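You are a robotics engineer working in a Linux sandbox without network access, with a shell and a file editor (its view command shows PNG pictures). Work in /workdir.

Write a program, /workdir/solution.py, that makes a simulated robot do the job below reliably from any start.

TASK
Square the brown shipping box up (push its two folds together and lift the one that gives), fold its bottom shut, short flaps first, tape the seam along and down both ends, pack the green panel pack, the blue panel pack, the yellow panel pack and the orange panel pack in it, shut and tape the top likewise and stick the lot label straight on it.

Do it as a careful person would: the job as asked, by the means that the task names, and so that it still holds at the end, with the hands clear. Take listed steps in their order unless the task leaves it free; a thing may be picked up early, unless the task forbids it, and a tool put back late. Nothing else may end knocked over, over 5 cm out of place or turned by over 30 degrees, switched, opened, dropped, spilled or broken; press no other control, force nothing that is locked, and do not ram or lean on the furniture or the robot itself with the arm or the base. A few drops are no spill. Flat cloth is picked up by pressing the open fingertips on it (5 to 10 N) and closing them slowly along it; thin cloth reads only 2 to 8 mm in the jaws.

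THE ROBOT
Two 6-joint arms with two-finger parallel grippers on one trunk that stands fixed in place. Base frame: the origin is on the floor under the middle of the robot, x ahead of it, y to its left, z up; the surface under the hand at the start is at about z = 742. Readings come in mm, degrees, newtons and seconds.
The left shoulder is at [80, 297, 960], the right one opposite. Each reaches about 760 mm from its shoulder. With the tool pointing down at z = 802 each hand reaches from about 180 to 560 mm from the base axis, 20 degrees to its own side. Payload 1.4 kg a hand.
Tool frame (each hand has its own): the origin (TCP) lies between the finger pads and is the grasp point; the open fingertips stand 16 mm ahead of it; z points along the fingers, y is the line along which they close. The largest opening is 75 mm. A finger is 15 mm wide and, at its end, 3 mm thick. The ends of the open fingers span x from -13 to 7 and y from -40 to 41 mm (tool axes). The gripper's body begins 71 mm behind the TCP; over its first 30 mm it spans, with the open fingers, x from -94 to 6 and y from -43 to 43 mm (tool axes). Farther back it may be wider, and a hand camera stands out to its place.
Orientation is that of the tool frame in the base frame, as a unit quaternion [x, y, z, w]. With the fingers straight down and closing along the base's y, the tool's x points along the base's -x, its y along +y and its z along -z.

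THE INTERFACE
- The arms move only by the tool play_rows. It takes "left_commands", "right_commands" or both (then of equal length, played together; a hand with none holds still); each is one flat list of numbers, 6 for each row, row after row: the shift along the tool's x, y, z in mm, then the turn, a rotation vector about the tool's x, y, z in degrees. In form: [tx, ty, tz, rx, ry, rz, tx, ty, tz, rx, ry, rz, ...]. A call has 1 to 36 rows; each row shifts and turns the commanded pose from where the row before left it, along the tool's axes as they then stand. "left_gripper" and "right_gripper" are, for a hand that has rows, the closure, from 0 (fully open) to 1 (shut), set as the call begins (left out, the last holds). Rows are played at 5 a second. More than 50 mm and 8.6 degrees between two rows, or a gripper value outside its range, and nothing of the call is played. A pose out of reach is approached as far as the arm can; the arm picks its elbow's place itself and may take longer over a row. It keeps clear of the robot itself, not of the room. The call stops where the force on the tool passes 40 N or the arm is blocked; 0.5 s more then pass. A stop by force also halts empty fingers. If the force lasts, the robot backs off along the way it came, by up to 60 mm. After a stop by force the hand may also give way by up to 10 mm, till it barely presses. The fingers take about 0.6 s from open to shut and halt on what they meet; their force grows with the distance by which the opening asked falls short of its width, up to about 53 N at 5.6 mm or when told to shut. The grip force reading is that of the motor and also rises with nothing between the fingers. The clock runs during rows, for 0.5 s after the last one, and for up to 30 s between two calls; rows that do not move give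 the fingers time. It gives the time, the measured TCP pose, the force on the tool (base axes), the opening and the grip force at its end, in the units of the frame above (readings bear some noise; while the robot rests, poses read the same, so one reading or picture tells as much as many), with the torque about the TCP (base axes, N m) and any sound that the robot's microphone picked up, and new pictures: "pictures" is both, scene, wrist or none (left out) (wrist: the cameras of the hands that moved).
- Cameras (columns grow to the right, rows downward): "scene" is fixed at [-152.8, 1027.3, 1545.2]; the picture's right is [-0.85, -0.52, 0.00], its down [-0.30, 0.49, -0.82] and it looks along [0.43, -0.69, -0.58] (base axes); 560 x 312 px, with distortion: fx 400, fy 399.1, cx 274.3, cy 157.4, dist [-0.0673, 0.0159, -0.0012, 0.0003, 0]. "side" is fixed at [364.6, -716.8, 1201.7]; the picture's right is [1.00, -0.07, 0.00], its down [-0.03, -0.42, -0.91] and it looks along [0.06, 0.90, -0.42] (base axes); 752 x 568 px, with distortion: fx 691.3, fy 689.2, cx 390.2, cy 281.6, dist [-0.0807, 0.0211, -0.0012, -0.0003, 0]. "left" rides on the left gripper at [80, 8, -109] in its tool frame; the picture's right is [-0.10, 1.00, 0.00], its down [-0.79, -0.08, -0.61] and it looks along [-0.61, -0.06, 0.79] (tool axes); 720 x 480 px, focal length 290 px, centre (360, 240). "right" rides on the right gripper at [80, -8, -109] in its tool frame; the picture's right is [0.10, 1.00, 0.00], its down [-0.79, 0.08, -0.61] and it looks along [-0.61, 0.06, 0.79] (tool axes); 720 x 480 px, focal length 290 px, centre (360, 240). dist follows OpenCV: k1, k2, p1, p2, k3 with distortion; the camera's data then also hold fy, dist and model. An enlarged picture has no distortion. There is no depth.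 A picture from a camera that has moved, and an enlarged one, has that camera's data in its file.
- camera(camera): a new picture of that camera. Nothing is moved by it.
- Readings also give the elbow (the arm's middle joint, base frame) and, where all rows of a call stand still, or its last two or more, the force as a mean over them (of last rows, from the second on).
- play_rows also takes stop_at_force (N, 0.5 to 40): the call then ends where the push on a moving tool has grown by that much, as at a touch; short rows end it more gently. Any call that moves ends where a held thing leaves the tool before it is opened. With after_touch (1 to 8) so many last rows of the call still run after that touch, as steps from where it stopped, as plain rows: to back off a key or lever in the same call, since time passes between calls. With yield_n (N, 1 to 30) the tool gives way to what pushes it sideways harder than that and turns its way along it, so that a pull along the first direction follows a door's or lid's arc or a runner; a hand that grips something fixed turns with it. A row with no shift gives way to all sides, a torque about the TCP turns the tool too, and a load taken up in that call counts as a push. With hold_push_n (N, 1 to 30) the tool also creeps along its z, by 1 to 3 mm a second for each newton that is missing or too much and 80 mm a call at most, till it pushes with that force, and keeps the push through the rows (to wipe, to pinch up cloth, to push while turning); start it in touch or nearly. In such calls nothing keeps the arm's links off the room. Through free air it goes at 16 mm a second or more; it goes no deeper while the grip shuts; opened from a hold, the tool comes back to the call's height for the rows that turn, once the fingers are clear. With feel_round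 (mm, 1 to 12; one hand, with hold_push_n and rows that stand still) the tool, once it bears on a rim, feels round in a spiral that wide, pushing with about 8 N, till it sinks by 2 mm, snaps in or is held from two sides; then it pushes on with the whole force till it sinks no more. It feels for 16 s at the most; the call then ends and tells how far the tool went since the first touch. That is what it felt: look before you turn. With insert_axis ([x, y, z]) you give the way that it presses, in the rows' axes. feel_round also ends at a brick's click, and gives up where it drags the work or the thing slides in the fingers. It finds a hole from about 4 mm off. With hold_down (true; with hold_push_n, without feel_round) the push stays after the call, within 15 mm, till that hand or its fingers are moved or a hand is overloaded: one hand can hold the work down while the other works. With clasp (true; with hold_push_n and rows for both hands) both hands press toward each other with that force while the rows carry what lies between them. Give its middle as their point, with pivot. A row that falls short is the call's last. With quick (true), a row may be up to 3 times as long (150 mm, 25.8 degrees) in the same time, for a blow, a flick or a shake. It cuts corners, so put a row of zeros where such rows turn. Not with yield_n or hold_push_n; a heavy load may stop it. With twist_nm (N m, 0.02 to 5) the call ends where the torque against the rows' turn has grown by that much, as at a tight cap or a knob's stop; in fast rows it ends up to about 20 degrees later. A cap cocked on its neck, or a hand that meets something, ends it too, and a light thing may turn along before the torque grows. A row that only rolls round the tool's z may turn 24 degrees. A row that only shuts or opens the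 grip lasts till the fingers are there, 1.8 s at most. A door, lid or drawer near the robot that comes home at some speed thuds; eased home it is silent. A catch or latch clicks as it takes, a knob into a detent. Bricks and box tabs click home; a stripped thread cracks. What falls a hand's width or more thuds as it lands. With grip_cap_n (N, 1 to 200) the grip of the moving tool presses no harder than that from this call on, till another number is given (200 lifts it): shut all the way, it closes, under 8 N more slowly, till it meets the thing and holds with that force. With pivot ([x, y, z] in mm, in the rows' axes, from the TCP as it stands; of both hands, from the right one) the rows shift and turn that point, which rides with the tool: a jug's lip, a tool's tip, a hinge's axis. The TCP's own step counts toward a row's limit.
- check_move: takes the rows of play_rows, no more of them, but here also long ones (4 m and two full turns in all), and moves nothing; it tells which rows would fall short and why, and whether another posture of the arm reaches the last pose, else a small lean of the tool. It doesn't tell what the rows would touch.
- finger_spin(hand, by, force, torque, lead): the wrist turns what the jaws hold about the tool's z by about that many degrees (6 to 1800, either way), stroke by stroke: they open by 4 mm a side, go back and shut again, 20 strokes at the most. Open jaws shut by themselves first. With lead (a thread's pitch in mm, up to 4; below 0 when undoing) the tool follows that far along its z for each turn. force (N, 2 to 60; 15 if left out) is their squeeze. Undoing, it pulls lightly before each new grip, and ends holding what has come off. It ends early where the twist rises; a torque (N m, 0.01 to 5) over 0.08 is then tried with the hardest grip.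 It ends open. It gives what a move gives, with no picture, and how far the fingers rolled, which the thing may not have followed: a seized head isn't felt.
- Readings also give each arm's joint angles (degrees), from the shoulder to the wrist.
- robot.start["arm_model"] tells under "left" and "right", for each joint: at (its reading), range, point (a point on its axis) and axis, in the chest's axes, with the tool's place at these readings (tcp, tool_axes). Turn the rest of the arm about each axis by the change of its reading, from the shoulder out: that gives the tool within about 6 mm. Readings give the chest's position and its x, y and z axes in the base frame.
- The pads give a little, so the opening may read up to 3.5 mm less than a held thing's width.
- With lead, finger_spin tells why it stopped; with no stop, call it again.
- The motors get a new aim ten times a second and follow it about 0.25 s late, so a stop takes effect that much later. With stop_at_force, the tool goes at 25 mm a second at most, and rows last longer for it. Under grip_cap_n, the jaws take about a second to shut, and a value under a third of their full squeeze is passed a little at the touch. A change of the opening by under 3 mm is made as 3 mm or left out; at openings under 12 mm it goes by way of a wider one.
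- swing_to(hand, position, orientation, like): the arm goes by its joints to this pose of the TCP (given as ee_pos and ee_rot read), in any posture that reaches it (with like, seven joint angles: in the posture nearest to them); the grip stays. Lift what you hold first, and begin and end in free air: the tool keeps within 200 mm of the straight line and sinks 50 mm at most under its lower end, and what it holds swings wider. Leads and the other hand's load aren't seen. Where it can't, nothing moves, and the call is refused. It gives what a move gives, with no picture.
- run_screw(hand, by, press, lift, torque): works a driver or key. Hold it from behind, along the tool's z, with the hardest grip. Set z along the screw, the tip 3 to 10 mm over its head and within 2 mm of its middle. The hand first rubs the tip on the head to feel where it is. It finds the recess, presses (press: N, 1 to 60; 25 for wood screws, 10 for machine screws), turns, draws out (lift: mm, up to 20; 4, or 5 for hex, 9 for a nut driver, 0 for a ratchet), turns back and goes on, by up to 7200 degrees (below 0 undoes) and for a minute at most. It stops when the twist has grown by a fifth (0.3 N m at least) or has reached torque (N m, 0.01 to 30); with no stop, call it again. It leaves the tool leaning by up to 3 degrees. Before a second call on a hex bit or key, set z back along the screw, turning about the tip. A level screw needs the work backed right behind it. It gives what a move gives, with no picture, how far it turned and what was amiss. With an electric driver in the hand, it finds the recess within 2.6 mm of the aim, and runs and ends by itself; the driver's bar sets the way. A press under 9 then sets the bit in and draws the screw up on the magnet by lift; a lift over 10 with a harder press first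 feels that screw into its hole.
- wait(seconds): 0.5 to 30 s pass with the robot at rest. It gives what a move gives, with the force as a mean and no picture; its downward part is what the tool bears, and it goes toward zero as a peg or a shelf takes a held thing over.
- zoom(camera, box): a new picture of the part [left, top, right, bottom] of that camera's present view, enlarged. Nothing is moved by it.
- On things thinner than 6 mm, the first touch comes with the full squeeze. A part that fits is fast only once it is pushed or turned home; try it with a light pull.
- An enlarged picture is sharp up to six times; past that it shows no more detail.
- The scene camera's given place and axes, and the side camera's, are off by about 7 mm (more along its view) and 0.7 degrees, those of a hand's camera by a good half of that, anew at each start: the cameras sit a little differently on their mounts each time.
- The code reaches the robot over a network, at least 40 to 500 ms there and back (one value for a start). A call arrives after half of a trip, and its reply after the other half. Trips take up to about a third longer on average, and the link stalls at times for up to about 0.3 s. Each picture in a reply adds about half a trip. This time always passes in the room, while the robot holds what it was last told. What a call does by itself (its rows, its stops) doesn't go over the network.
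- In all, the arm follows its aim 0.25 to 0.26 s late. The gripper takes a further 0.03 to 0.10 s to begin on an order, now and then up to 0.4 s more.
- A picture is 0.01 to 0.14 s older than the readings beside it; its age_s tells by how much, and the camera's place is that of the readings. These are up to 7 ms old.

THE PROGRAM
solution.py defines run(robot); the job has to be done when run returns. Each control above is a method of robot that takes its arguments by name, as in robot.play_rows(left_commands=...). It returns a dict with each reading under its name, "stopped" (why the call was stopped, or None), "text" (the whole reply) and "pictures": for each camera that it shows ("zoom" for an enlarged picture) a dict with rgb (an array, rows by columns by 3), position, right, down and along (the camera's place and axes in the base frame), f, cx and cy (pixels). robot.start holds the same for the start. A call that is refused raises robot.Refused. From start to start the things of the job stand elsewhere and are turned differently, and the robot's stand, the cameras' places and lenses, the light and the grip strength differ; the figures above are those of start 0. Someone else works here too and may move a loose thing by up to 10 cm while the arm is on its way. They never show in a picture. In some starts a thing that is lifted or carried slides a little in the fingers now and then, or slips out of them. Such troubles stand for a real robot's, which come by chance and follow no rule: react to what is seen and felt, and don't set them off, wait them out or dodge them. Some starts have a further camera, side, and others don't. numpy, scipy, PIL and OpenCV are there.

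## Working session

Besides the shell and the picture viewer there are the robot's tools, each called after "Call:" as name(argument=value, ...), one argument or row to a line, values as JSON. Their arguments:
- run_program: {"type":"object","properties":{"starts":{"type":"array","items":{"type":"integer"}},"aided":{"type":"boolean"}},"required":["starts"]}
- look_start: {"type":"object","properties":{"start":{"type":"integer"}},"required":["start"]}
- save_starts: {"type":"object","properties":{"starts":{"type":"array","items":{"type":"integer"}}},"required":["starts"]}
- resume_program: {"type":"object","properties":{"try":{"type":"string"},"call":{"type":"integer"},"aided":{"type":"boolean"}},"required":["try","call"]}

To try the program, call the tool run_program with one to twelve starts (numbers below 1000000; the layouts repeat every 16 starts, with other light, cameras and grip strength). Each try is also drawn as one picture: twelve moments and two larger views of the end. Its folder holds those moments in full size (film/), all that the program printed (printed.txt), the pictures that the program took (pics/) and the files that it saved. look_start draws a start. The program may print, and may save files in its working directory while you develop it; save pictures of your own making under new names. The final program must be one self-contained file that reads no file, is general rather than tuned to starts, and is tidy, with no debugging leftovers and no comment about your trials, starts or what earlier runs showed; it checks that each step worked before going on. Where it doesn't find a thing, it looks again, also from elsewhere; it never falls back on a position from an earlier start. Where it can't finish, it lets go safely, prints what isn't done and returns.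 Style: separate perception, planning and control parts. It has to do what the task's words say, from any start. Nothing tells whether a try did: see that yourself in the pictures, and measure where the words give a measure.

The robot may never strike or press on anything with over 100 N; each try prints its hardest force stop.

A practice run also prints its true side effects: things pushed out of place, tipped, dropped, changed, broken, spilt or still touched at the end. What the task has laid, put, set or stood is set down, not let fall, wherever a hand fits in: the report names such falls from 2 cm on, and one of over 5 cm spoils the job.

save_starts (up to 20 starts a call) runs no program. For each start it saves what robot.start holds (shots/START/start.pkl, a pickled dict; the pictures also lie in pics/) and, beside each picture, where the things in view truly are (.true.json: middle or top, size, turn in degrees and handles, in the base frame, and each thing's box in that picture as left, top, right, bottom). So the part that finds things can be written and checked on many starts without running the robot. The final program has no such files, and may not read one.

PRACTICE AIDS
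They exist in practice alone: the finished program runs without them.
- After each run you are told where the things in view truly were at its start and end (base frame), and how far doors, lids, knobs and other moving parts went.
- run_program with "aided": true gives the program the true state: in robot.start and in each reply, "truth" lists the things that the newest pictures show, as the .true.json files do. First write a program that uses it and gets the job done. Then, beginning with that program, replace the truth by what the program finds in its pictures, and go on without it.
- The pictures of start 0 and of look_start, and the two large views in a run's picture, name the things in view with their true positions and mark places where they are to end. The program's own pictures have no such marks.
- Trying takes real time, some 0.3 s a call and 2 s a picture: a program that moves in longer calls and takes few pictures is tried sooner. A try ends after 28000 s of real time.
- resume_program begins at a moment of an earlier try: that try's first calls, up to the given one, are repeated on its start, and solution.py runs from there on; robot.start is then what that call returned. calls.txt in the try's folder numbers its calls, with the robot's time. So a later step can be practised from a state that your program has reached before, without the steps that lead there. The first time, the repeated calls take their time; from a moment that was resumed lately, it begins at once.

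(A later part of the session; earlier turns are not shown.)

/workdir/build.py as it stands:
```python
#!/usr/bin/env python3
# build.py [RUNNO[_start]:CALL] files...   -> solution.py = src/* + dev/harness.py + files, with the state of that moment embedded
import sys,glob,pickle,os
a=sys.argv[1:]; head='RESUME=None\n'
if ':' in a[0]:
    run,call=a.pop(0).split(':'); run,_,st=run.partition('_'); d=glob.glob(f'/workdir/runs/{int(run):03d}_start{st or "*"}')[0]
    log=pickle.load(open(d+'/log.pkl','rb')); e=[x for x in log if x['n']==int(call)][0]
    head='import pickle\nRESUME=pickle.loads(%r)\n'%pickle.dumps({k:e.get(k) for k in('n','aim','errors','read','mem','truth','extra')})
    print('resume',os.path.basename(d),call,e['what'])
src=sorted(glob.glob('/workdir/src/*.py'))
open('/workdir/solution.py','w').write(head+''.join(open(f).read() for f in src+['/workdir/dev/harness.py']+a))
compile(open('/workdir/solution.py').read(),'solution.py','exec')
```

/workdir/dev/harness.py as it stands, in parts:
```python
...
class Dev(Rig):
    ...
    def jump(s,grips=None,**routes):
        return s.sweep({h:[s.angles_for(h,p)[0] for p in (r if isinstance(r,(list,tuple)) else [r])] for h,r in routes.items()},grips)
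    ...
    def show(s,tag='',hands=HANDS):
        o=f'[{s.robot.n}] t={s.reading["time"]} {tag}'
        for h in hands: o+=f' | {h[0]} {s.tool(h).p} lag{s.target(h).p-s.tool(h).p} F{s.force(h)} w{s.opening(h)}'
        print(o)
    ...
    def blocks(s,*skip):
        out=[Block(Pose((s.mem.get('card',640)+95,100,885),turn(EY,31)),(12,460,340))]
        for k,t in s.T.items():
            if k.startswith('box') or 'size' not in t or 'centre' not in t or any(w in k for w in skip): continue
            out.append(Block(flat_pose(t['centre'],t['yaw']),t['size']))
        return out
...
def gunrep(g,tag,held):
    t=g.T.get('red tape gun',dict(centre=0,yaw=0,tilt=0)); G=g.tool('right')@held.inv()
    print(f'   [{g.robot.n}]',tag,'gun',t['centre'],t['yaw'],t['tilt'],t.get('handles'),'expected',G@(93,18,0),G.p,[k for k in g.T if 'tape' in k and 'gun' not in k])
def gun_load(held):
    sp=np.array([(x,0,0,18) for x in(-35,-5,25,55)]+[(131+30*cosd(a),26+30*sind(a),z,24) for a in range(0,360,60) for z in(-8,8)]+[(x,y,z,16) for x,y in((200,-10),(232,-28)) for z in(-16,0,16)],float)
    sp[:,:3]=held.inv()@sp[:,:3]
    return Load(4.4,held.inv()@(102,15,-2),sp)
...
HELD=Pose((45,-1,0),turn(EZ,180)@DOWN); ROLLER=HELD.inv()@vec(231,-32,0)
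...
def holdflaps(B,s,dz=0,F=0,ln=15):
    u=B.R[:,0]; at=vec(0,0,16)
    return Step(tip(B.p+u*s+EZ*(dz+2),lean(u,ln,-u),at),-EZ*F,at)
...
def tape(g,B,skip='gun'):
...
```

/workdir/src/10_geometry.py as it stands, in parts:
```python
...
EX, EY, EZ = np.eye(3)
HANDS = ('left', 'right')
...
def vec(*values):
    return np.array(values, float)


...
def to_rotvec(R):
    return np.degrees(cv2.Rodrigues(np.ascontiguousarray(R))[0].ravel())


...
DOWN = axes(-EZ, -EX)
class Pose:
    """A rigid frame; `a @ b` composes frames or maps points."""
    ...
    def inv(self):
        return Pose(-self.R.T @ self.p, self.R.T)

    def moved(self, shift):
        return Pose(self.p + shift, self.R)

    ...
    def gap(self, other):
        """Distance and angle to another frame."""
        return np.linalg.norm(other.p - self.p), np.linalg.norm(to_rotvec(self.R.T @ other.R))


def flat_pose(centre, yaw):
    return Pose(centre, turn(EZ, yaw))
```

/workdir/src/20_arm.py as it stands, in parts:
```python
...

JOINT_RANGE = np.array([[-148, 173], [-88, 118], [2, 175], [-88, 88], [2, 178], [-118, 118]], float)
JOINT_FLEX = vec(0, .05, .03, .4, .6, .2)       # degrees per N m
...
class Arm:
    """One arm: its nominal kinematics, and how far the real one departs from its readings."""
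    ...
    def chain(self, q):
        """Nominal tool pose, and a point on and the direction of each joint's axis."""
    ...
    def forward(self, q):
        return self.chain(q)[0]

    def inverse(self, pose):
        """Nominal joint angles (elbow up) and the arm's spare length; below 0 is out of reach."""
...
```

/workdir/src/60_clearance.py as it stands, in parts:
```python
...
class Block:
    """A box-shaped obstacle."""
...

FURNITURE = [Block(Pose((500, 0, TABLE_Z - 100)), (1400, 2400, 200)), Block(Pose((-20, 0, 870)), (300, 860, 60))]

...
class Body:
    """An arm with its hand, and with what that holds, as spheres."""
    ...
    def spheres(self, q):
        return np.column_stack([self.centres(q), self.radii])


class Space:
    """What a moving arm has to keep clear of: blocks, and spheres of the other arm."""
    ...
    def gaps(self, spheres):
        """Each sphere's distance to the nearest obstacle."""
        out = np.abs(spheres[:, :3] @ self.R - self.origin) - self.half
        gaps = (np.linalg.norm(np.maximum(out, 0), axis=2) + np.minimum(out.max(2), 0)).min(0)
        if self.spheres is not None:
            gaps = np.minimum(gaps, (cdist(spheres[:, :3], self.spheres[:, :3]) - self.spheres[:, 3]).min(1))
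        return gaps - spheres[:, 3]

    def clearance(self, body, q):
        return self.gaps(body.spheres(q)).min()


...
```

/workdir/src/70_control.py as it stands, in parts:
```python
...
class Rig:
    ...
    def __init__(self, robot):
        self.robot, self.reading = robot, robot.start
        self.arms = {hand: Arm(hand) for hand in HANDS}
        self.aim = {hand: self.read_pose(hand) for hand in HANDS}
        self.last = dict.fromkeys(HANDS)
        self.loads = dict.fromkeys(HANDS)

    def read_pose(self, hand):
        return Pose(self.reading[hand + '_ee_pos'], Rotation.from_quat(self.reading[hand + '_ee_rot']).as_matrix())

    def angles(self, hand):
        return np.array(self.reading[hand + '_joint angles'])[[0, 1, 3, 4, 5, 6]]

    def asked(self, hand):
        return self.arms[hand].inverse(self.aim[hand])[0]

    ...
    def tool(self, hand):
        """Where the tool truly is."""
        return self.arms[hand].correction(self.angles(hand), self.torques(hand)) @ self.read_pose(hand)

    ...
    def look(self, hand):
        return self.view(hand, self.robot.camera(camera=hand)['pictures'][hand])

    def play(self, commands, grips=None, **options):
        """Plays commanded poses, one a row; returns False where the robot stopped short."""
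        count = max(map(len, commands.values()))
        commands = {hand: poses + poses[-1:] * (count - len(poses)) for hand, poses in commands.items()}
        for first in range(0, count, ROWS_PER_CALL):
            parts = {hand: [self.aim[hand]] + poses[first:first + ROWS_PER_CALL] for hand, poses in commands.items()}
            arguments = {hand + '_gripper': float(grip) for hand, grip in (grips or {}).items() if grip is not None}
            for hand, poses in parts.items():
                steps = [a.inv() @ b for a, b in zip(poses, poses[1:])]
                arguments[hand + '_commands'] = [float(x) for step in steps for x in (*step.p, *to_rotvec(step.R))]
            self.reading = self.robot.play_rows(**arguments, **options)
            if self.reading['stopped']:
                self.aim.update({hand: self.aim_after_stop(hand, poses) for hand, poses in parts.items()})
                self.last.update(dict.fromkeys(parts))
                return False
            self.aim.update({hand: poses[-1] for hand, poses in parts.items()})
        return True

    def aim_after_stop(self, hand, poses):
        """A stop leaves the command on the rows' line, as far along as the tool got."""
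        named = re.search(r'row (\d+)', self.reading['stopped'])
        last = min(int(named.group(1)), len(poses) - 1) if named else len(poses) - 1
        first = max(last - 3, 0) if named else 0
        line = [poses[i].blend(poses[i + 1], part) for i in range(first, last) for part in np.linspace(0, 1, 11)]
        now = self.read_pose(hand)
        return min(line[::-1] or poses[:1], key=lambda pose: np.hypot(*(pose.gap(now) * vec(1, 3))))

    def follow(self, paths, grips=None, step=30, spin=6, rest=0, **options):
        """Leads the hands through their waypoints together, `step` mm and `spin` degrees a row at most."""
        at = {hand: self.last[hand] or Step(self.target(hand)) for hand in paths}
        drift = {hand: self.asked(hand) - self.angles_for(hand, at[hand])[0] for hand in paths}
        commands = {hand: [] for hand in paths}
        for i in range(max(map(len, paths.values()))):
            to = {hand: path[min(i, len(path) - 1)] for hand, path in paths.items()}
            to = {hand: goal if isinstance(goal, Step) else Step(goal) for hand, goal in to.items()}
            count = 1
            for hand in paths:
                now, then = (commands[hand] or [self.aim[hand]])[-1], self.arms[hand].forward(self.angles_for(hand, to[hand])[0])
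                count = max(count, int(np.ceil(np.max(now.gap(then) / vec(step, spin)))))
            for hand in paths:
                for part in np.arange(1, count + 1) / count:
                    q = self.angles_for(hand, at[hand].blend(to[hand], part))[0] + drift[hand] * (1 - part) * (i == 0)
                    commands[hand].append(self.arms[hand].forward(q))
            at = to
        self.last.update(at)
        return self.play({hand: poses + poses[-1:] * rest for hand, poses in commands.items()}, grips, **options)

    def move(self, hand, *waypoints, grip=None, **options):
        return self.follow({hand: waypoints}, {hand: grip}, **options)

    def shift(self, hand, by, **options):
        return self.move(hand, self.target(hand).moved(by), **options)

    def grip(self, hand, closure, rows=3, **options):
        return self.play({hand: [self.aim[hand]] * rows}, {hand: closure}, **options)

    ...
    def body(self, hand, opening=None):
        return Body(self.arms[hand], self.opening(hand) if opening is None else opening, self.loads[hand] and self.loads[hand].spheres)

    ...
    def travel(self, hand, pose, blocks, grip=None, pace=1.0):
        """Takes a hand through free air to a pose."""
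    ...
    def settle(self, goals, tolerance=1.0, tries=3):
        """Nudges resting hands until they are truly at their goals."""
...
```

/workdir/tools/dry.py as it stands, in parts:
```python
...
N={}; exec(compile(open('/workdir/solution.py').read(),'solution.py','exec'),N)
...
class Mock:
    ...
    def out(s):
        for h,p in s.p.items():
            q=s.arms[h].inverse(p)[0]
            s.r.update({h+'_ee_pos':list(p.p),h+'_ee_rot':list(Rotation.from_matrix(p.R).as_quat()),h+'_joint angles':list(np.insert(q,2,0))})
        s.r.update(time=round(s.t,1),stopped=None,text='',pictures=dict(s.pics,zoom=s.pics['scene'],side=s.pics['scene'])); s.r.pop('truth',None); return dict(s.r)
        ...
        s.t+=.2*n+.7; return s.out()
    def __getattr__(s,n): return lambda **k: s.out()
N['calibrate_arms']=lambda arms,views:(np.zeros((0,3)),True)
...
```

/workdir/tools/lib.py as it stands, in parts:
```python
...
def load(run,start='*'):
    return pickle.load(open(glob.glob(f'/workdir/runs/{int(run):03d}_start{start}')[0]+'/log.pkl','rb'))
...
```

```bash
cd /workdir; cat > /tmp/a.py <<'E'
exec(open('/workdir/tools/lib.py').read())
log=load(53)
for e in log:
    if e['n'] in(266,267,270): print(e['n'],e['text'],[k for k in e.keys()],'\n'); p=Pose(*e['aim']['right']); print(Arm('right').inverse(p))
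E
python3 /tmp/a.py
```

```text
266 time: 544.6
left_ee_pos: [511.9, 49.9, 842.7]
left_ee_rot: [-0.176, 0.956, -0.22, -0.084]
left_force: [-1.4, 0.4, 0.2]
left_moment: [-0.01, -0.02, 0.0]
left_width: 0.0
left_grasp_force: 40.7
left_joint angles: [17.7, 76.9, 0.0, 19.0, 80.4, 63.0, 39.5]
left_elbow: [324.0, 215.2, 1020.0]
right_ee_pos: [276.8, -109.7, 830.9]
right_ee_rot: [0.873, -0.388, 0.142, -0.258]
right_force: [-0.8, -1.9, 0.4]
right_moment: [0.02, 0.02, -0.03]
right_width: 0.0
right_grasp_force: 0.1
right_joint angles: [55.9, -4.1, 0.0, 158.5, -7.3, 100.4, -79.3]
right_elbow: [61.1, -299.0, 1223.0]
right hand out of reach, approached as far as the arm can: row 28 (row 28: the arm would meet the robot's body; short by 4.0 mm and 1.0 degrees)
right joints allow a turn about the tool's z of: [210.0, 0.0]
chest position: [-0.1, -0.1, 959.9]
chest axes: [[1.0, 0.0, 0.0], [0.0, 1.0, 0.0], [0.0, 0.0, 1.0]] ['stopped', 'text', 'time', 'left_ee_pos', 'left_ee_rot', 'left_force', 'left_moment', 'left_width', 'left_grasp_force', 'left_joint angles', 'left_elbow', 'right_ee_pos', 'right_ee_rot', 'right_force', 'right_moment', 'right_width', 'right_grasp_force', 'right_joint angles', 'right_elbow', 'right hand out of reach, approached as far as the arm can', "right joints allow a turn about the tool's z of", 'chest position', 'chest axes', 'pictures', 'n', 'what', 'truth', 'args', 'aim', 'errors', 'read', 'mem', 'extra'] 

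(array([ 62.5,   1.4, 167. , -26.7, 118.8, -87.1]), np.float64(396.2123352337393))
267 time: 549.3
left_ee_pos: [455.2, 94.1, 842.0]
left_ee_rot: [-0.178, 0.956, -0.216, -0.086]
left_force: [-2.8, 0.4, 0.1]
left_moment: [0.04, -0.01, 0.03]
left_width: 0.0
left_grasp_force: 40.4
left_joint angles: [14.8, 50.2, 0.0, 70.9, 57.1, 63.2, 36.3]
left_elbow: [275.0, 243.1, 1128.8]
right_ee_pos: [343.5, -159.1, 805.0]
right_ee_rot: [0.874, -0.383, 0.157, -0.256]
right_force: [0.7, 0.9, -1.4]
right_moment: [-0.03, 0.01, -0.04]
right_width: 0.0
right_grasp_force: 0.1
right_joint angles: [34.2, 7.4, 0.0, 158.8, -21.2, 89.7, -98.4]
right_elbow: [103.9, -270.0, 1222.0]
left joints allow a turn about the tool's z of: [160.0, -80.0]
right joints allow a turn about the tool's z of: [230.0, -10.0]
chest position: [-0.1, -0.1, 959.9]
chest axes: [[1.0, 0.0, 0.0], [0.0, 1.0, 0.0], [0.0, 0.0, 1.0]] ['stopped', 'text', 'time', 'left_ee_pos', 'left_ee_rot', 'left_force', 'left_moment', 'left_width', 'left_grasp_force', 'left_joint angles', 'left_elbow', 'right_ee_pos', 'right_ee_rot', 'right_force', 'right_moment', 'right_width', 'right_grasp_force', 'right_joint angles', 'right_elbow', "left joints allow a turn about the tool's z of", "right joints allow a turn about the tool's z of", 'chest position', 'chest axes', 'pictures', 'n', 'what', 'truth', 'args', 'aim', 'errors', 'read', 'mem', 'extra'] 

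(array([  36.6,    4.4,  167.4,  -38.4,  102.1, -108.7]), np.float64(397.8641568890906))
270 time: 561.9
left_ee_pos: [370.0, 29.3, 933.8]
left_ee_rot: [0.419, 0.879, -0.128, 0.188]
left_force: [-1.2, 0.7, -0.2]
left_moment: [0.04, 0.02, 0.0]
left_width: 74.8
left_grasp_force: 0.0
left_joint angles: [38.5, 17.9, 0.0, 95.4, 41.9, 80.7, -10.5]
left_elbow: [138.8, 237.1, 1211.0]
right_ee_pos: [408.9, -509.5, 835.3]
right_ee_rot: [0.876, 0.48, 0.016, 0.053]
right_force: [-0.9, 1.1, -0.2]
right_moment: [0.03, -0.02, 0.05]
right_width: 74.8
right_grasp_force: 0.0
right_joint angles: [-36.9, 30.7, 0.0, 99.3, 43.5, 90.8, 85.6]
right_elbow: [184.1, -393.0, 1187.0]
right joints allow a turn about the tool's z of: [30.0, -210.0]
chest position: [-0.1, -0.1, 959.9]
chest axes: [[1.0, 0.0, 0.0], [0.0, 1.0, 0.0], [0.0, 0.0, 1.0]] ['stopped', 'text', 'time', 'left_ee_pos', 'left_ee_rot', 'left_force', 'left_moment', 'left_width', 'left_grasp_force', 'left_joint angles', 'left_elbow', 'right_ee_pos', 'right_ee_rot', 'right_force', 'right_moment', 'right_width', 'right_grasp_force', 'right_joint angles', 'right_elbow', "right joints allow a turn about the tool's z of", 'chest position', 'chest axes', 'pictures', 'n', 'what', 'truth', 'args', 'aim', 'errors', 'read', 'mem', 'extra'] 

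(array([-40.4,  11.8, 107.6,  36.4,  84.5,  82.4]), np.float64(163.41984043095113))
```

```bash
cd /workdir; cat > /tmp/a.py <<'E'
exec(open('/workdir/tools/lib.py').read())
for r in range(30,54):
  try: log=load(r)
  except Exception as x: continue
  for e in log:
    for l in e.get('text','').split('\n'):
        if l and not re.match(r'(time|left_|right_|chest|(left|right) joints allow|stops so far|camera|sound|pict)',l) and e['what']=='play_rows': print(r,e['n'],l[:230])
log=load(53)
for e in log:
    if 260<=e['n']<=271 and 'right_ee_pos' in e:
        p=Pose(*e['aim']['right']); m=Pose(e['right_ee_pos'],Rotation.from_quat(e['right_ee_rot']).as_matrix()); print(e['n'],np.array(p.gap(m)),Arm('right').inverse(p)[0],e['right_joint angles'])
E
python3 /tmp/a.py
```

```text
34 43 right hand out of reach, approached as far as the arm can: row 2 (row 2: joint 4, 6 at its end (1 is at the shoulder); short by 8.0 mm and 2.0 degrees)
41 103 heard: rip
41 105 heard: rip, rip
42 111 heard: snap, rip, rip, rip
42 118 heard: snap
44 105 heard: rip
44 106 heard: rip
44 108 heard: rip
45 106 heard: rip, rip
45 111 heard: rip, rip, rip, rip, rip
45 113 heard: rip
46 106 heard: rip
46 107 heard: rip
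46 108 heard: rip, rip
46 113 heard: rip, rip, rip, rip, rip
46 116 heard: rip
46 117 heard: rip
46 120 heard: snap
52 266 stopped in row 10 (left hand): the arm was blocked (hand on the robot's body); the commanded pose is now the measured one
53 266 right hand out of reach, approached as far as the arm can: row 28 (row 28: the arm would meet the robot's body; short by 4.0 mm and 1.0 degrees)
53 272 stopped in row 6 (right hand): the force on the tool passed its limit at 45 N (the readings are from after the stop); the commanded pose is now the measured one
53 274 stopped in row 2 (right hand): the force on the tool passed its limit at 46 N (the readings are from after the stop); the commanded pose is now the measured one
260 [5.8 0.6] [ 21.4   3.1 116.6  30.5  41.5 -53.1] [22.0, 2.1, 0.0, 118.2, 29.2, 42.3, -52.0]
261 [5.8 0.6] [ 21.4   3.1 116.6  30.5  41.5 -53.1] [22.0, 2.1, 0.0, 118.2, 29.2, 42.3, -52.0]
262 [3.2 1.1] [ -3.1  37.8 130.3 -20.7  11.1   1.5] [-3.2, 36.6, 0.0, 132.0, -22.9, 11.7, 2.3]
263 [5.1 0.7] [-10.7  49.1 102.   45.6  10.1 -48.5] [-11.0, 47.9, 0.0, 103.6, 45.1, 10.0, -49.0]
265 [5.1 0.7] [-10.7  49.1 102.   45.6  10.1 -48.5] [-11.0, 47.9, 0.0, 103.6, 45.1, 10.0, -49.0]
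266 [20.6 19.5] [ 62.5   1.4 167.  -26.7 118.8 -87.1] [55.9, -4.1, 0.0, 158.5, -7.3, 100.4, -79.3]
267 [42.9 19.4] [  36.6    4.4  167.4  -38.4  102.1 -108.7] [34.2, 7.4, 0.0, 158.8, -21.2, 89.7, -98.4]
269 [43.1 19.4] [  36.6    4.4  167.4  -38.4  102.1 -108.7] [34.2, 7.4, 0.0, 158.8, -21.2, 89.7, -98.4]
270 [98.7 18.9] [-40.4  11.8 107.6  36.4  84.5  82.4] [-36.9, 30.7, 0.0, 99.3, 43.5, 90.8, 85.6]
271 [51.4  7.7] [-44.2  23.5 105.8  47.5  88.2  94.8] [-40.3, 36.2, 0.0, 96.2, 51.9, 86.7, 97.9]
```

```bash
cd /workdir
cat > dev/e34.py <<'E'
def main(g):
    g.robot.pics=False
    g.jump(left=Pose((300,480,980),DOWN)); g.jump(right=Pose((330,-250,930),DOWN))
    rnd=np.random.default_rng(1); arm=g.arms['right']; body=g.body('right',0); sp=Space([]); out=[]
    while len(out)<(500 if type(g.robot.r).__name__!='Mock' else 3):
        q=rnd.uniform([-50,-30,115,-70,15,-115],[95,70,174,86,165,115])
        p=arm.forward(q)
        if p.p[2]>1000 or p.p[0]<150 or sp.clearance(body,q)<-15: continue
        if np.abs(arm.inverse(p)[0]-q).max()>1: continue
        q0=g.asked('right'); ps=[g.aim['right']]+[arm.forward(q0+(q-q0)*k) for k in np.arange(1,9)/8]
        rows=[float(x) for a,b in zip(ps,ps[1:]) for s in [a.inv()@b] for x in(*s.p,*to_rotvec(s.R))]
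        try: r=g.robot.r.check_move(right_commands=rows); out.append((q0,q,r.get('text','')))
        except Exception as e: out.append((q0,q,'REFUSED '+str(e)))
    pickle.dump(out,open('chk.pkl','wb'))
    for o in out[:6]: print(o[1],o[2][:400])
E
./build.py dev/e34.py; tools/dry.py 128 | grep -E 'UNR|EXC|dry'
```

```text
dry time 3
```

Call:
run_program(
  starts=[0],
  aided=true,
)

```text
start 0: the program ran to its end; ended at 77 s after 502 calls; force stops 0; side effects: none; picture: runs/054_start0/film.png
truly, at the start (base frame, mm): brown shipping box middle [430.0, 105.0, 744.0], turned -94.0 degrees; green panel pack middle [298.0, 418.0, 760.0], turned -43.0 degrees; brown shipping box inside top [385.0, 108.0, 820.0], turned -94.0 degrees; blue panel pack middle [335.0, 299.0, 760.0], turned 27.0 degrees; yellow panel pack middle [322.0, -218.0, 761.0], turned -16.0 degrees; orange panel pack middle [494.0, -202.0, 760.0], turned 10.0 degrees; lot label middle [397.0, 425.0, 815.0], turned -84.0 degrees; brown shipping box back bottom flap middle [330.0, -38.0, 753.0], turned to 0.0 degrees (shut 90.0, open 0.0); brown shipping box right bottom flap middle [331.0, -73.0, 746.0], turned to -0.0 degrees (shut 90.0, open 0.0); brown shipping box back wall middle [418.0, -45.0, 753.0], turned to 178.0 degrees (shut 90.0, open 0.0); brown shipping box right wall middle [415.0, -80.0, 746.0], turned to 2.0 degrees (shut 90.0, open 0.0); brown shipping box front bottom flap middle [341.0, 112.0, 744.0], turned to 0.0 degrees (shut 90.0, open 0.0); brown shipping box left bottom flap middle [348.0, 147.0, 750.0], turned to 0.0 degrees (shut 90.0, open 0.0); brown shipping box left wall middle [433.0, 140.0, 750.0], turned to 2.0 degrees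 (shut 90.0, open 0.0); brown shipping box back top flap middle [507.0, -52.0, 753.0], turned to 0.0 degrees (shut 90.0, open 0.0); label feeder middle [434.0, 429.0, 777.0], turned -84.0 degrees
truly, at the end (base frame, mm): brown shipping box middle [430.0, 105.0, 744.0], turned -94.0 degrees; green panel pack middle [298.0, 418.0, 760.0], turned -43.0 degrees; brown shipping box inside top [385.0, 108.0, 820.0], turned -94.0 degrees; blue panel pack middle [335.0, 299.0, 760.0], turned 27.0 degrees; yellow panel pack middle [322.0, -218.0, 761.0], turned -16.0 degrees; orange panel pack middle [494.0, -202.0, 760.0], turned 10.0 degrees; lot label middle [397.0, 425.0, 815.0], turned -84.0 degrees; red tape gun middle [452.0, -332.0, 769.0], turned 6.0 degrees; brown shipping box right bottom flap middle [331.0, -73.0, 746.0], turned to -0.0 degrees (shut 90.0, open 0.0); label feeder middle [434.0, 429.0, 777.0], turned -84.0 degrees; brown shipping box right wall middle [415.0, -80.0, 746.0], turned to 2.0 degrees (shut 90.0, open 0.0); brown shipping box back bottom flap middle [330.0, -38.0, 753.0], turned to 0.0 degrees (shut 90.0, open 0.0); brown shipping box back wall middle [418.0, -45.0, 753.0], turned to 178.0 degrees (shut 90.0, open 0.0); brown shipping box right top flap middle [500.0, -86.0, 746.0], turned to -0.0 degrees (shut 90.0, open 0.0); brown shipping box back top flap middle [507.0, -52.0, 753.0], turned to 0.0 degrees (shut 90.0, open 0.0); brown shipping box front bottom flap middle [341.0, 112.0, 744.0], turned to 0.0 degrees (shut 90.0, open 0.0)
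truly, parts that move: brown shipping box back bottom flap turns from 90 (shut) to 0 (open) degrees: 0 at the start, 0 to 0 on the way, 0 at the end; brown shipping box right bottom flap turns from 90 (shut) to 0 (open) degrees: -0 at the start, -0 to -0 on the way, -0 at the end; brown shipping box back wall turns from 90 (shut) to 0 (open) degrees: 178 at the start, 178 to 178 on the way, 178 at the end; brown shipping box right wall turns from 90 (shut) to 0 (open) degrees: 2 at the start, 2 to 2 on the way, 2 at the end; brown shipping box front bottom flap turns from 90 (shut) to 0 (open) degrees: 0 at the start, 0 to 0 on the way, 0 at the end; brown shipping box left bottom flap turns from 90 (shut) to 0 (open) degrees: 0 at the start, 0 to 0 on the way, 0 at the end; brown shipping box left wall turns from 90 (shut) to 0 (open) degrees: 2 at the start, 2 to 2 on the way, 2 at the end; brown shipping box back top flap turns from 90 (shut) to 0 (open) degrees: 0 at the start, 0 to 0 on the way, 0 at the end
[ 70.   10.9 147.4 -65.7 128.    8.8] every row is in reach
[-20.5  -3.8 159.3 -26.3  87.8 110.6] every row is in reach
[ 24.8 -18.4 151.8  51.2 107.   96. ] right hand would fall short: row 8 (row 8: the arm would meet the robot's body; short by 22.0 mm and 10.0 degrees; no clear posture reaches the last pose from here)
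[-44.3  22.9 142.1 -60.3 111.2  81.1] every row is in reach
[-10.3 -29.3 153.1  42.3 140.3 -50.2] every row is in reach
[ 79.7  12.3 149.8 -66.2 116.   96.4] every row is in reach
```

```bash
cd /workdir; cat > /tmp/a.py <<'E'
exec(open('/workdir/tools/lib.py').read())
out=pickle.load(open('/workdir/runs/054_start0/chk.pkl','rb'))
arm=Arm('right'); body=Body(arm,75); 
from collections import Counter
print(Counter(re.sub(r'[\d.]+','#',t)[:110] for _,_,t in out).most_common(8))
rows=[]
beam=Space([]); beam.R,beam.half,beam.origin=beam.R[1:],beam.half[1:],beam.origin[1:]
def seg(P,a,b):
    t=np.clip((P-a)@(b-a)/((b-a)@(b-a)),0,1); return np.linalg.norm(P-a-t[:,None]*(b-a),axis=1)
for q0,q,t in out:
    s=body.spheres(q); n=len(body.hand); tool,pts,dirs=arm.chain(q)
    near=s[:n+4]
    rows.append((not t.startswith('every'),beam.gaps(s[:n+11]).min(),(seg(near[:,:3],vec(60,-300,900),vec(60,-300,960))-near[:,3]).min(),(seg(near[:,:3],pts[1],pts[2])-near[:,3]).min(),(seg(s[:n,:3],s[n+4,:3],s[n+10,:3])-s[:n,3]).min(),*q))
R=np.array(rows); bad=R[:,0]>0; print(bad.sum())
print('bad: beam col upper fore | q'); print(R[bad][np.argsort(R[bad][:,3])][:,1:])
print('good min',R[~bad][:,1:5].min(0)); print(np.sort(R[~bad][:,3])[:20]); print(np.sort(R[~bad][:,2])[:20]); print(np.sort(R[~bad][:,7])[-20:])
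E
python3 /tmp/a.py
```

```text
[('every row is in reach', 416), ("right hand would fall short: row # (row #: the arm would meet the robot's body; short by # mm and # degrees; n", 38), ("right hand would fall short: row #, # (row #: the arm would meet the robot's body; short by # mm and # degrees", 28), ("right hand would fall short: row #, #, # (row #: the arm would meet the robot's body; short by # mm and # degr", 12), ("right hand would fall short: row #, #, #, # (row #: the arm would meet the robot's body; short by # mm and # d", 5), ("right hand would fall short: row # (row #: the arm would meet the robot's body; short by # mm and # degrees; a", 1)]
84
bad: beam col upper fore | q
[[  -6.9   20.9   12.8   65.1   33.7  -16.6  154.2   38.3   83.1    5.9]
 [   7.5   15.8   13.    51.6   49.6  -18.3  152.2   77.3  138.    65.9]
 [  -1.3   -4.    16.3   61.5   44.1   19.5  155.7   50.9  154.3   34.3]
 [  -5.8    1.4   22.6   62.5   51.4  -28.4  158.3   47.6  135.9   32.6]
 [   2.4   20.6   23.8   64.4    9.3   -1.1  153.6   41.1  110.8   21.9]
 [  -4.     7.8   25.4   59.6   70.8  -24.8  163.8   56.8  153.6   37.8]
 [  -7.1   23.7   30.5   52.4   47.8  -13.9  149.6   75.5  151.4   80.4]
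 [  10.8   47.5   35.3   59.9   -6.6   23.9  140.5   55.9   27.6  -30.4]
 [   6.1   48.8   38.7   63.1   69.5  -12.8  160.    45.4  150.6  -12.5]
 [  -7.7   51.8   41.4   53.    22.2    6.2  160.1   74.   156.2 -101.5]
 [   4.8   49.2   43.8   55.2   38.8  -28.1  150.4   68.9  136.    71.1]
 [   3.3   47.7   45.8   67.7    1.4  -10.9  164.9   24.1  155.4  -20.6]
 [  29.4   81.8   46.8   50.8  -48.4   33.9  128.7   79.1   44.3  -42.3]
 [   5.    51.1   47.9   64.1  -41.9  -21.2  163.    41.7   38.7   20. ]
 [  13.4   58.4   49.4   57.2   71.7  -25.4  151.2   63.7  122.7  -81.1]
 [   6.7   71.5   50.9   68.2   34.7  -19.6  173.8  -21.3  117.3   -8.9]
 [ -11.3   76.8   52.7   66.3   15.4   17.9  173.3  -32.6   39.5   61.5]
 [ -13.5   76.9   54.7   68.5  -47.8  -10.9  172.8  -19.5   66.5    2.2]
 [   6.    76.    55.    68.9  -44.4  -18.7  172.8   14.6   31.8 -113.9]
 [  -3.5   82.5   59.1   56.4    7.    26.4  171.7  -65.5  151.3  -28.8]
 [   0.8   72.7   59.9   65.4   -6.5   16.9  152.    36.6   46.8   21.9]
 [ -15.9   83.2   61.6   69.1    0.8   -9.8  171.1   13.3   57.1 -110. ]
 [   9.8   83.4   61.8   69.6   15.   -17.9  171.1   -2.2   48.    77.7]
 [   4.    85.5   63.5   57.1  -30.7   31.7  170.7  -63.9  130.6  -33.8]
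 [  -7.9   87.7   63.5   69.6  -12.2    0.5  170.6    4.7  117.7   99.7]
 [   3.6   89.7   63.5   49.6   -0.3   46.5  119.3   82.    80.6  -15.9]
 [   5.7   88.3   64.3   64.9   15.2   25.8  170.5  -38.8   32.5   -1.1]
 [  25.8   89.4   64.4   63.   -38.9   19.   170.4  -46.1   44.8    2.5]
 [ -18.8   61.3   65.9   55.5  -18.6   11.5  142.3   68.    62.5 -110.1]
 [  32.2   90.8   66.    67.7  -11.8   23.1  170.   -24.5   33.5  -41.2]
 [  15.7   88.1   68.7   66.2  -46.5  -19.   164.9   32.9   42.3   56.9]
 [  -7.    84.7   69.1   68.4  -21.2   42.4  169.3  -18.7   20.6  101.2]
 [  38.5   97.1   71.5   64.8    1.6   13.3  168.6  -39.4   82.5    6.1]
 [   6.4   82.4   73.5   61.8   13.5   50.1  168.2  -50.1  147.1 -112.7]
 [ -18.1   97.2   76.3   69.7   48.8  -27.2  167.4    2.    69.1  -48.5]
 [  -8.    98.    78.1   68.2  -42.7  -24.   166.    22.    80.3   86.8]
 [   8.    79.    78.2   62.7  -29.5   54.5  133.4   47.    34.3   -6.1]
 [   0.5   82.    79.1   61.5   24.8  -18.4  151.8   51.2  107.    96. ]
 [   4.    98.7   79.4   62.2  -14.7   24.8  166.6  -48.4   26.4   31.8]
 [  19.8  105.9   79.8   66.8  -12.4    5.5  166.5  -30.2   47.6   10. ]
 [  -9.4   64.7   80.9   51.6   50.2   53.3  136.1   77.4  136.9  110.3]
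 [  10.1  106.9   83.8   69.5  -35.1   22.4  165.5   -2.5   15.6  -66.2]
 [  17.5   90.    84.    65.     2.4  -22.5  156.7   38.4  108.4  -43.1]
 [  20.2  123.2   88.4   56.8   24.4   24.6  123.8   64.8   81.5  -23.4]
 [   3.7   87.3   88.7   68.8   24.5   25.5  164.2   15.6  159.5  101.7]
 [ -11.6   70.7   90.3   62.6  -47.    16.   155.3   47.4   38.9 -113.3]
 [  38.5  109.7   90.5   63.9   34.9   -8.9  157.3   42.5  155.3  111.1]
 [  -0.8   85.5   90.8   66.3   12.3   36.4  163.7  -31.9  159.3   -6.9]
 [  -3.3   96.1   93.1   67.5   -6.6   -7.9  161.5   25.8  118.1  -55.4]
 [  -1.1   97.1   93.4   56.2  -30.8    8.7  135.    66.4   77.8  -96.1]
 [   1.    80.5   98.6   69.6    9.7   -5.4  161.6   -2.6  126.     2.1]
 [   4.2   90.2  102.4   69.6  -21.7  -11.8  160.6    3.1   57.1  -17.6]
 [  21.6  125.2  103.    68.4   19.   -13.9  160.4   19.7   60.4  -68.6]
 [  -7.2  109.3  104.2   68.8  -21.    10.4  160.1   16.4  114.5   68.5]
 [ -11.4  124.2  108.3   67.2   73.1    4.5  141.8   27.9  117.7  -27.3]
 [  24.9  100.4  109.6   52.8   18.3   38.8  135.    74.6  144.   -44.6]
 [   2.1   85.2  111.7   69.3    7.6   12.8  151.8   10.   129.1   15.7]
 [   2.6  128.7  113.9   65.3   62.4    1.1  137.1   37.3  105.    34.2]
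 [ -13.5  158.8  124.6   65.8   65.7   17.5  154.3  -35.1  121.1  111.4]
 [  37.2  138.2  124.6   65.1   -0.2   33.5  139.2   37.8  131.7  -39.3]
 [  17.1  160.1  125.7   69.7   52.9   18.7  154.     3.3  108.6  -87.7]
 [  24.2  105.8  128.3   56.2   14.9   56.4  127.3   66.2  119.7 -109. ]
 [   8.1  118.8  129.2   68.6   18.5   50.   152.9   17.7  145.5  -69.6]
 [ -14.3  167.9  132.2   69.1   48.5   10.2  152.   -12.6   32.6 -114.9]
 [   7.9   94.4  137.7   57.4  -14.1   53.1  131.6   62.9   33.   -80.2]
 [  21.2  124.8  138.4   69.7   -7.2   17.1  150.1    1.4  101.   -25.7]
 [  23.3  115.   141.6   57.6   13.3   50.7  128.8   62.5  121.8  -68.8]
 [ -14.2  180.8  141.8   65.1   69.5   27.9  149.   -38.    88.7  -53.2]
 [  37.   142.3  143.6   66.3  -41.6   51.7  148.5  -31.9   22.    11.6]
 [   9.9  124.   144.7   58.3  -13.5   43.   128.3   60.6  120.1  -85.3]
 [  -0.1  155.6  144.9   67.3   44.6   -0.4  148.    27.3   88.9   80.2]
 [  32.   120.   145.8   69.6   24.    33.6  144.1    0.2  155.2    3.7]
 [ -14.4  178.8  146.8   68.2   79.8    9.7  147.4   20.7  146.9  -90.7]
 [  34.2  142.1  149.3   69.7  -30.    12.4  146.6   -1.9  104.7   -0.3]
 [  20.8  100.3  149.5   66.3   23.1   46.8  145.6   32.4  147.6   64.6]
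 [  -1.6  192.4  152.1   63.4   64.1   35.9  145.6  -44.6  125.2 -114.1]
 [  23.1  120.4  154.2   61.9   23.4   48.5  132.4   49.9   93.8  -80.7]
 [  35.8  175.8  155.2   65.4   30.6   46.8  144.6  -36.6   31.4   23. ]
 [  40.3  135.3  162.3   66.5  -13.4   43.2  142.    31.5   48.2   99.6]
 [   2.8  211.1  163.4   68.8   51.3   21.4  141.6  -16.8   85.6   28. ]
 [   6.6  156.6  164.1   66.5   58.    37.7  141.3   31.   156.6   78.6]
 [   6.9  240.8  182.7   68.6   57.2   19.8  133.8   18.2  108.9  106.9]
 [  -1.7  269.7  196.7   62.2   67.8   38.3  126.6  -49.    65.5  -72.2]
 [  28.8  311.4  211.5   69.3   71.3   36.6  115.1  -11.   127.2   21.8]]
good min [-21.8  66.   38.9  47.9]
[38.9 48.8 50.7 51.7 54.9 55.3 55.9 56.1 57.5 59.1 59.3 60.2 60.9 61.4 61.8 63.8 64.7 66.4 66.7 67.5]
[66.  66.3 68.9 74.9 76.6 78.  78.7 79.2 79.9 80.1 80.6 81.2 82.3 83.9 84.  84.  84.1 85.5 86.6 87.5]
[166.3 166.3 167.1 167.5 168.5 168.8 169.  169.1 169.6 169.9 169.9 170.6 171.1 171.2 171.3 171.5 171.7 172.5 172.5 172.7]
```

```bash
cd /workdir; cat > /tmp/a.py <<'E'
exec(open('/workdir/tools/lib.py').read())
out=pickle.load(open('/workdir/runs/054_start0/chk.pkl','rb'))
arm=Arm('right'); body=Body(arm,75); n=len(body.hand)
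Q=[];Y=[]
for q0,q,t in out:
    m=re.search(r'short: row (\d+)',t); k=int(m.group(1)) if m else 9
    for i in range(max(k-3,5),min(k,8)+1): Q.append(q0+(q-q0)*i/8); Y.append(i==k)
Q=np.array(Q);Y=np.array(Y); S=np.array([body.spheres(q)[:n+11] for q in Q]); print(len(Y),Y.sum())
def gap(x1,z0,z1,yw=430):
    o=np.stack([S[...,0]-x1,np.abs(S[...,1])-yw,np.maximum(z0-S[...,2],S[...,2]-z1)],-1)
    return np.linalg.norm(np.maximum(o,0),axis=-1)+np.minimum(o.max(-1),0)-S[...,3]
res=[]
for x1 in (100,110,120,130,140,150):
  for z0 in (600,780,800,820,840,860):
    for z1 in (870,885,900,915):
        g=gap(x1,z0,z1).min(1)
        for m in range(-20,40,3): res.append((((g<m)!=Y).sum(),((g>=m)&Y).sum(),x1,z0,z1,m))
for r in sorted(res)[:6]: print(r)
_,_,x1,z0,z1,m=sorted(res)[0]; G=gap(x1,z0,z1); g=G.min(1)
for i in np.nonzero(Y&(g>=m))[0]: print(Q[i],round(g[i]),G[i].argmin()-n,S[i][G[i].argmin()],arm.forward(Q[i]).p)
E
python3 /tmp/a.py
```

```text
1517 84
(np.int64(43), np.int64(23), 150, 600, 870, 7)
(np.int64(43), np.int64(23), 150, 780, 870, 7)
(np.int64(43), np.int64(23), 150, 800, 870, 7)
(np.int64(45), np.int64(30), 150, 600, 870, 4)
(np.int64(45), np.int64(30), 150, 780, 870, 4)
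(np.int64(46), np.int64(18), 150, 600, 870, 10)
[ 47.6 -11.5 141.3  59.9 129.7  27. ] 36 -29 [ 186.9 -224.3  895.5    9. ] [ 207.4 -273.3  903. ]
[-30.   12.4 146.6  -1.9 104.7  -0.3] 14 -1 [ 186.2 -389.4  845.1   22. ] [ 274.2 -472.5  777.3]
[-18.6  18.  142.3  22.9  43.5 -38. ] 8 -1 [ 180.5 -355.2  838.7   22. ] [ 276.4 -265.1  794.7]
[-48.4  33.9 128.7  79.1  44.3 -42.3] 9 -40 [ 172.4 -374.3  866.6   13. ] [ 197.6 -306.8  891.9]
[ -6.6  23.9 140.5  55.9  27.6 -30.4] 21 -57 [ 174.7 -182.   834.6    4. ] [ 186.2 -176.8  875.6]
[ 42.9 -10.8 143.9  74.2 143.7  71.4] 42 -1 [  87.  -238.1  934.3   22. ] [ 195.5 -323.2  919.2]
[ 40.8 -18.6 144.6  52.  124.4  26.7] 47 -29 [ 200.7 -217.3  892.7    9. ] [ 214.8 -269.   891. ]
[-35.5 -17.2 155.6  44.6  45.1  18.6] 15 -44 [ 168.1 -299.4  888.2   11. ] [ 213.8 -253.4  889.3]
[  9.2   0.4 147.3  44.1 108.2  20.3] 15 -57 [ 168.8 -359.9  829.5    4. ] [ 178.9 -318.4  825.7]
[ 54.4  -6.9 146.   50.4 135.5  -7.1] 26 -21 [ 168.6 -227.5  904.3   13. ] [ 229.5 -273.3  899.2]
[-29.5  54.5 133.4  47.   34.3  -6.1] 8 -1 [ 160.  -313.8  898.4   22. ] [ 209.  -229.6  799.5]
[ 35.4  17.3 142.7  54.5 138.2  28. ] 20 -21 [ 182.9 -261.9  849.9   13. ] [ 199.8 -335.8  859.3]
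[ 14.6  17.  164.6 -20.3  45.8  54.9] 12 -1 [ 123.5 -167.9  903.8   22. ] [ 198.7 -117.3  798.6]
[ 71.7 -25.4 151.2  63.7 122.7 -81.1] 36 -43 [ 147.8 -156.3  919.5   13. ] [ 212.2 -242.4  917.3]
[ 51.6  15.8 141.7 -10.  113.3  85.8] 18 -1 [189.7  14.4 859.4  22. ] [310.  -26.2 803.3]
[ 18.7  20.  141.5  34.2 133.4  66.9] 10 -1 [ 182.1 -209.1  822.2   22. ] [ 246.1 -326.6  785.2]
[ 38.8 -28.1 150.4  68.9 136.   71.1] 34 -57 [ 157.  -358.7  907.     4. ] [ 177.6 -321.7  900. ]
[ 44.5 -14.7 146.1  75.8 132.   58.8] 10 -38 [ 163.4 -301.6  873.     4. ] [ 157.  -321.5  910.6]
[ 27.6  -9.7 141.6  45.   84.8   6.7] 27 -32 [ 183.4 -165.3  876.5    7. ] [ 199.1 -204.7  860.4]
[ 31.6  -6.4 150.6  45.3 147.1  98.4] 18 -1 [ 189.7 -194.1  850.3   22. ] [ 253.1 -317.3  859.5]
[ 20.6   6.8 153.   72.9 148.  -87.7] 16 -43 [ 178.2 -336.6  877.7   13. ] [ 203.4 -421.6  938.6]
[ 24.   33.6 144.1   0.2 155.2   3.7] 11 -1 [ 182.8 -295.4  828.8   22. ] [ 301.2 -356.4  789.8]
[  7.2  24.4 163.2 -49.2 143.6 -24.1] 9 -1 [ 181.2 -359.3  824.7   22. ] [ 307.1 -414.2  804.5]
```

```bash
cd /workdir; python3 - <<'E'
import re
p='src/70_control.py'; s=open(p).read()
s=s.replace("""        self.loads = dict.fromkeys(HANDS)

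    def read_pose""","""        self.loads = dict.fromkeys(HANDS)
        self.unsure = dict.fromkeys(HANDS, False)

    def read_pose""")
s=s.replace("""            if self.reading['stopped']:
                self.aim.update({hand: self.aim_after_stop(hand, poses) for hand, poses in parts.items()})
                self.last.update(dict.fromkeys(parts))
                return False
            self.aim.update({hand: poses[-1] for hand, poses in parts.items()})
        return True

    def aim_after_stop(self, hand, poses):
        \"\"\"A stop leaves the command on the rows' line, as far along as the tool got.\"\"\"
        named""","""            self.aim.update({hand: poses[-1] for hand, poses in parts.items()})
            short = [hand for hand in parts if self.reading['stopped'] or hand + ' hand out of reach' in self.reading['text']]
            for hand in short:
                self.aim[hand], self.last[hand], self.unsure[hand] = self.aim_after_stop(hand, parts[hand]), None, True
            if short:
                return False
        return True

    def aim_after_stop(self, hand, poses):
        \"\"\"A touch leaves the command on the rows' line, as far along as the tool got; other stops leave it at the tool.\"\"\"
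        if not self.reading['stopped'] or 'now the measured one' in self.reading['stopped']:
            return self.read_pose(hand)
        named""")
s=s.replace("""    def follow(self, paths""","""    def resync(self, hand):
        \"\"\"In free air: makes the robot's commanded pose the known one again.\"\"\"
        aim = self.aim[hand]
        self.reading = self.robot.swing_to(hand=hand, position=aim.p.tolist(), orientation=Rotation.from_matrix(aim.R).as_quat().tolist(),
                                           like=list(self.reading[hand + '_joint angles']))
        self.unsure[hand] = False

    def follow(self, paths""")
open(p,'w').write(s)
p='src/60_clearance.py'; s=open(p).read()
s=s.replace("Block(Pose((-20, 0, 870)), (300, 860, 60))","Block(Pose((0, 0, 860)), (300, 860, 100))")
open(p,'w').write(s)
p='src/20_arm.py'; s=open(p).read()
s=s.replace("[2, 175]","[2, 166]")
open(p,'w').write(s)
p='tools/dry.py'; s=open(p).read()
s=s.replace("    def __getattr__(s,n)","""    def swing_to(s,hand,position,orientation,like=None):
        s.p[hand]=N['Pose'](position,Rotation.from_quat(orientation).as_matrix()); return s.out()
    def __getattr__(s,n)""")
open(p,'w').write(s)
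E
cat > dev/e35.py <<'E'
def main(g):
    B=flat_pose((406,-41.5,844),-56)
    box=Block(Pose(B.p-EZ*25,B.R),(230,160,160))
    g.aim['right']=g.read_pose('right'); g.last['right']=None
    g.shift('right',vec(-10,-30,20)); g.show('a'); print(g.asked('right'),g.angles('right'))
    g.resync('right'); g.show('resync'); print(g.asked('right'),g.angles('right')); print(g.reading['text'][-300:])
    g.travel('left',holdflaps(B,-60,75,0,30).pose,g.blocks('pack')+[box],grip=0)
    G=flat_pose((325,-542,769),44); held=HELD
    g.travel('right',(G@held).moved(EZ*80),g.blocks('pack')+[box],grip=0); g.show('over'); print(g.asked('right'),g.angles('right'))
    g.resync('right'); g.show('resync'); print(g.asked('right'),g.angles('right'))
    g.move('right',G@held,step=15); g.settle({'right':G@held}); g.grip('right',1,grip_cap_n=200); g.loads['right']=gun_load(held)
    g.shift('right',EZ*50,step=8); g.shift('right',EZ*130,step=15); g.look('right'); gunrep(g,'lifted',held)
    tape(g,B,'pack')
E
./build.py 53:268 dev/e35.py; tools/dry.py 128 | grep -E 'UNR|EXC|dry'
```

```text
resume 053_start0 268 camera
dry time 644
```

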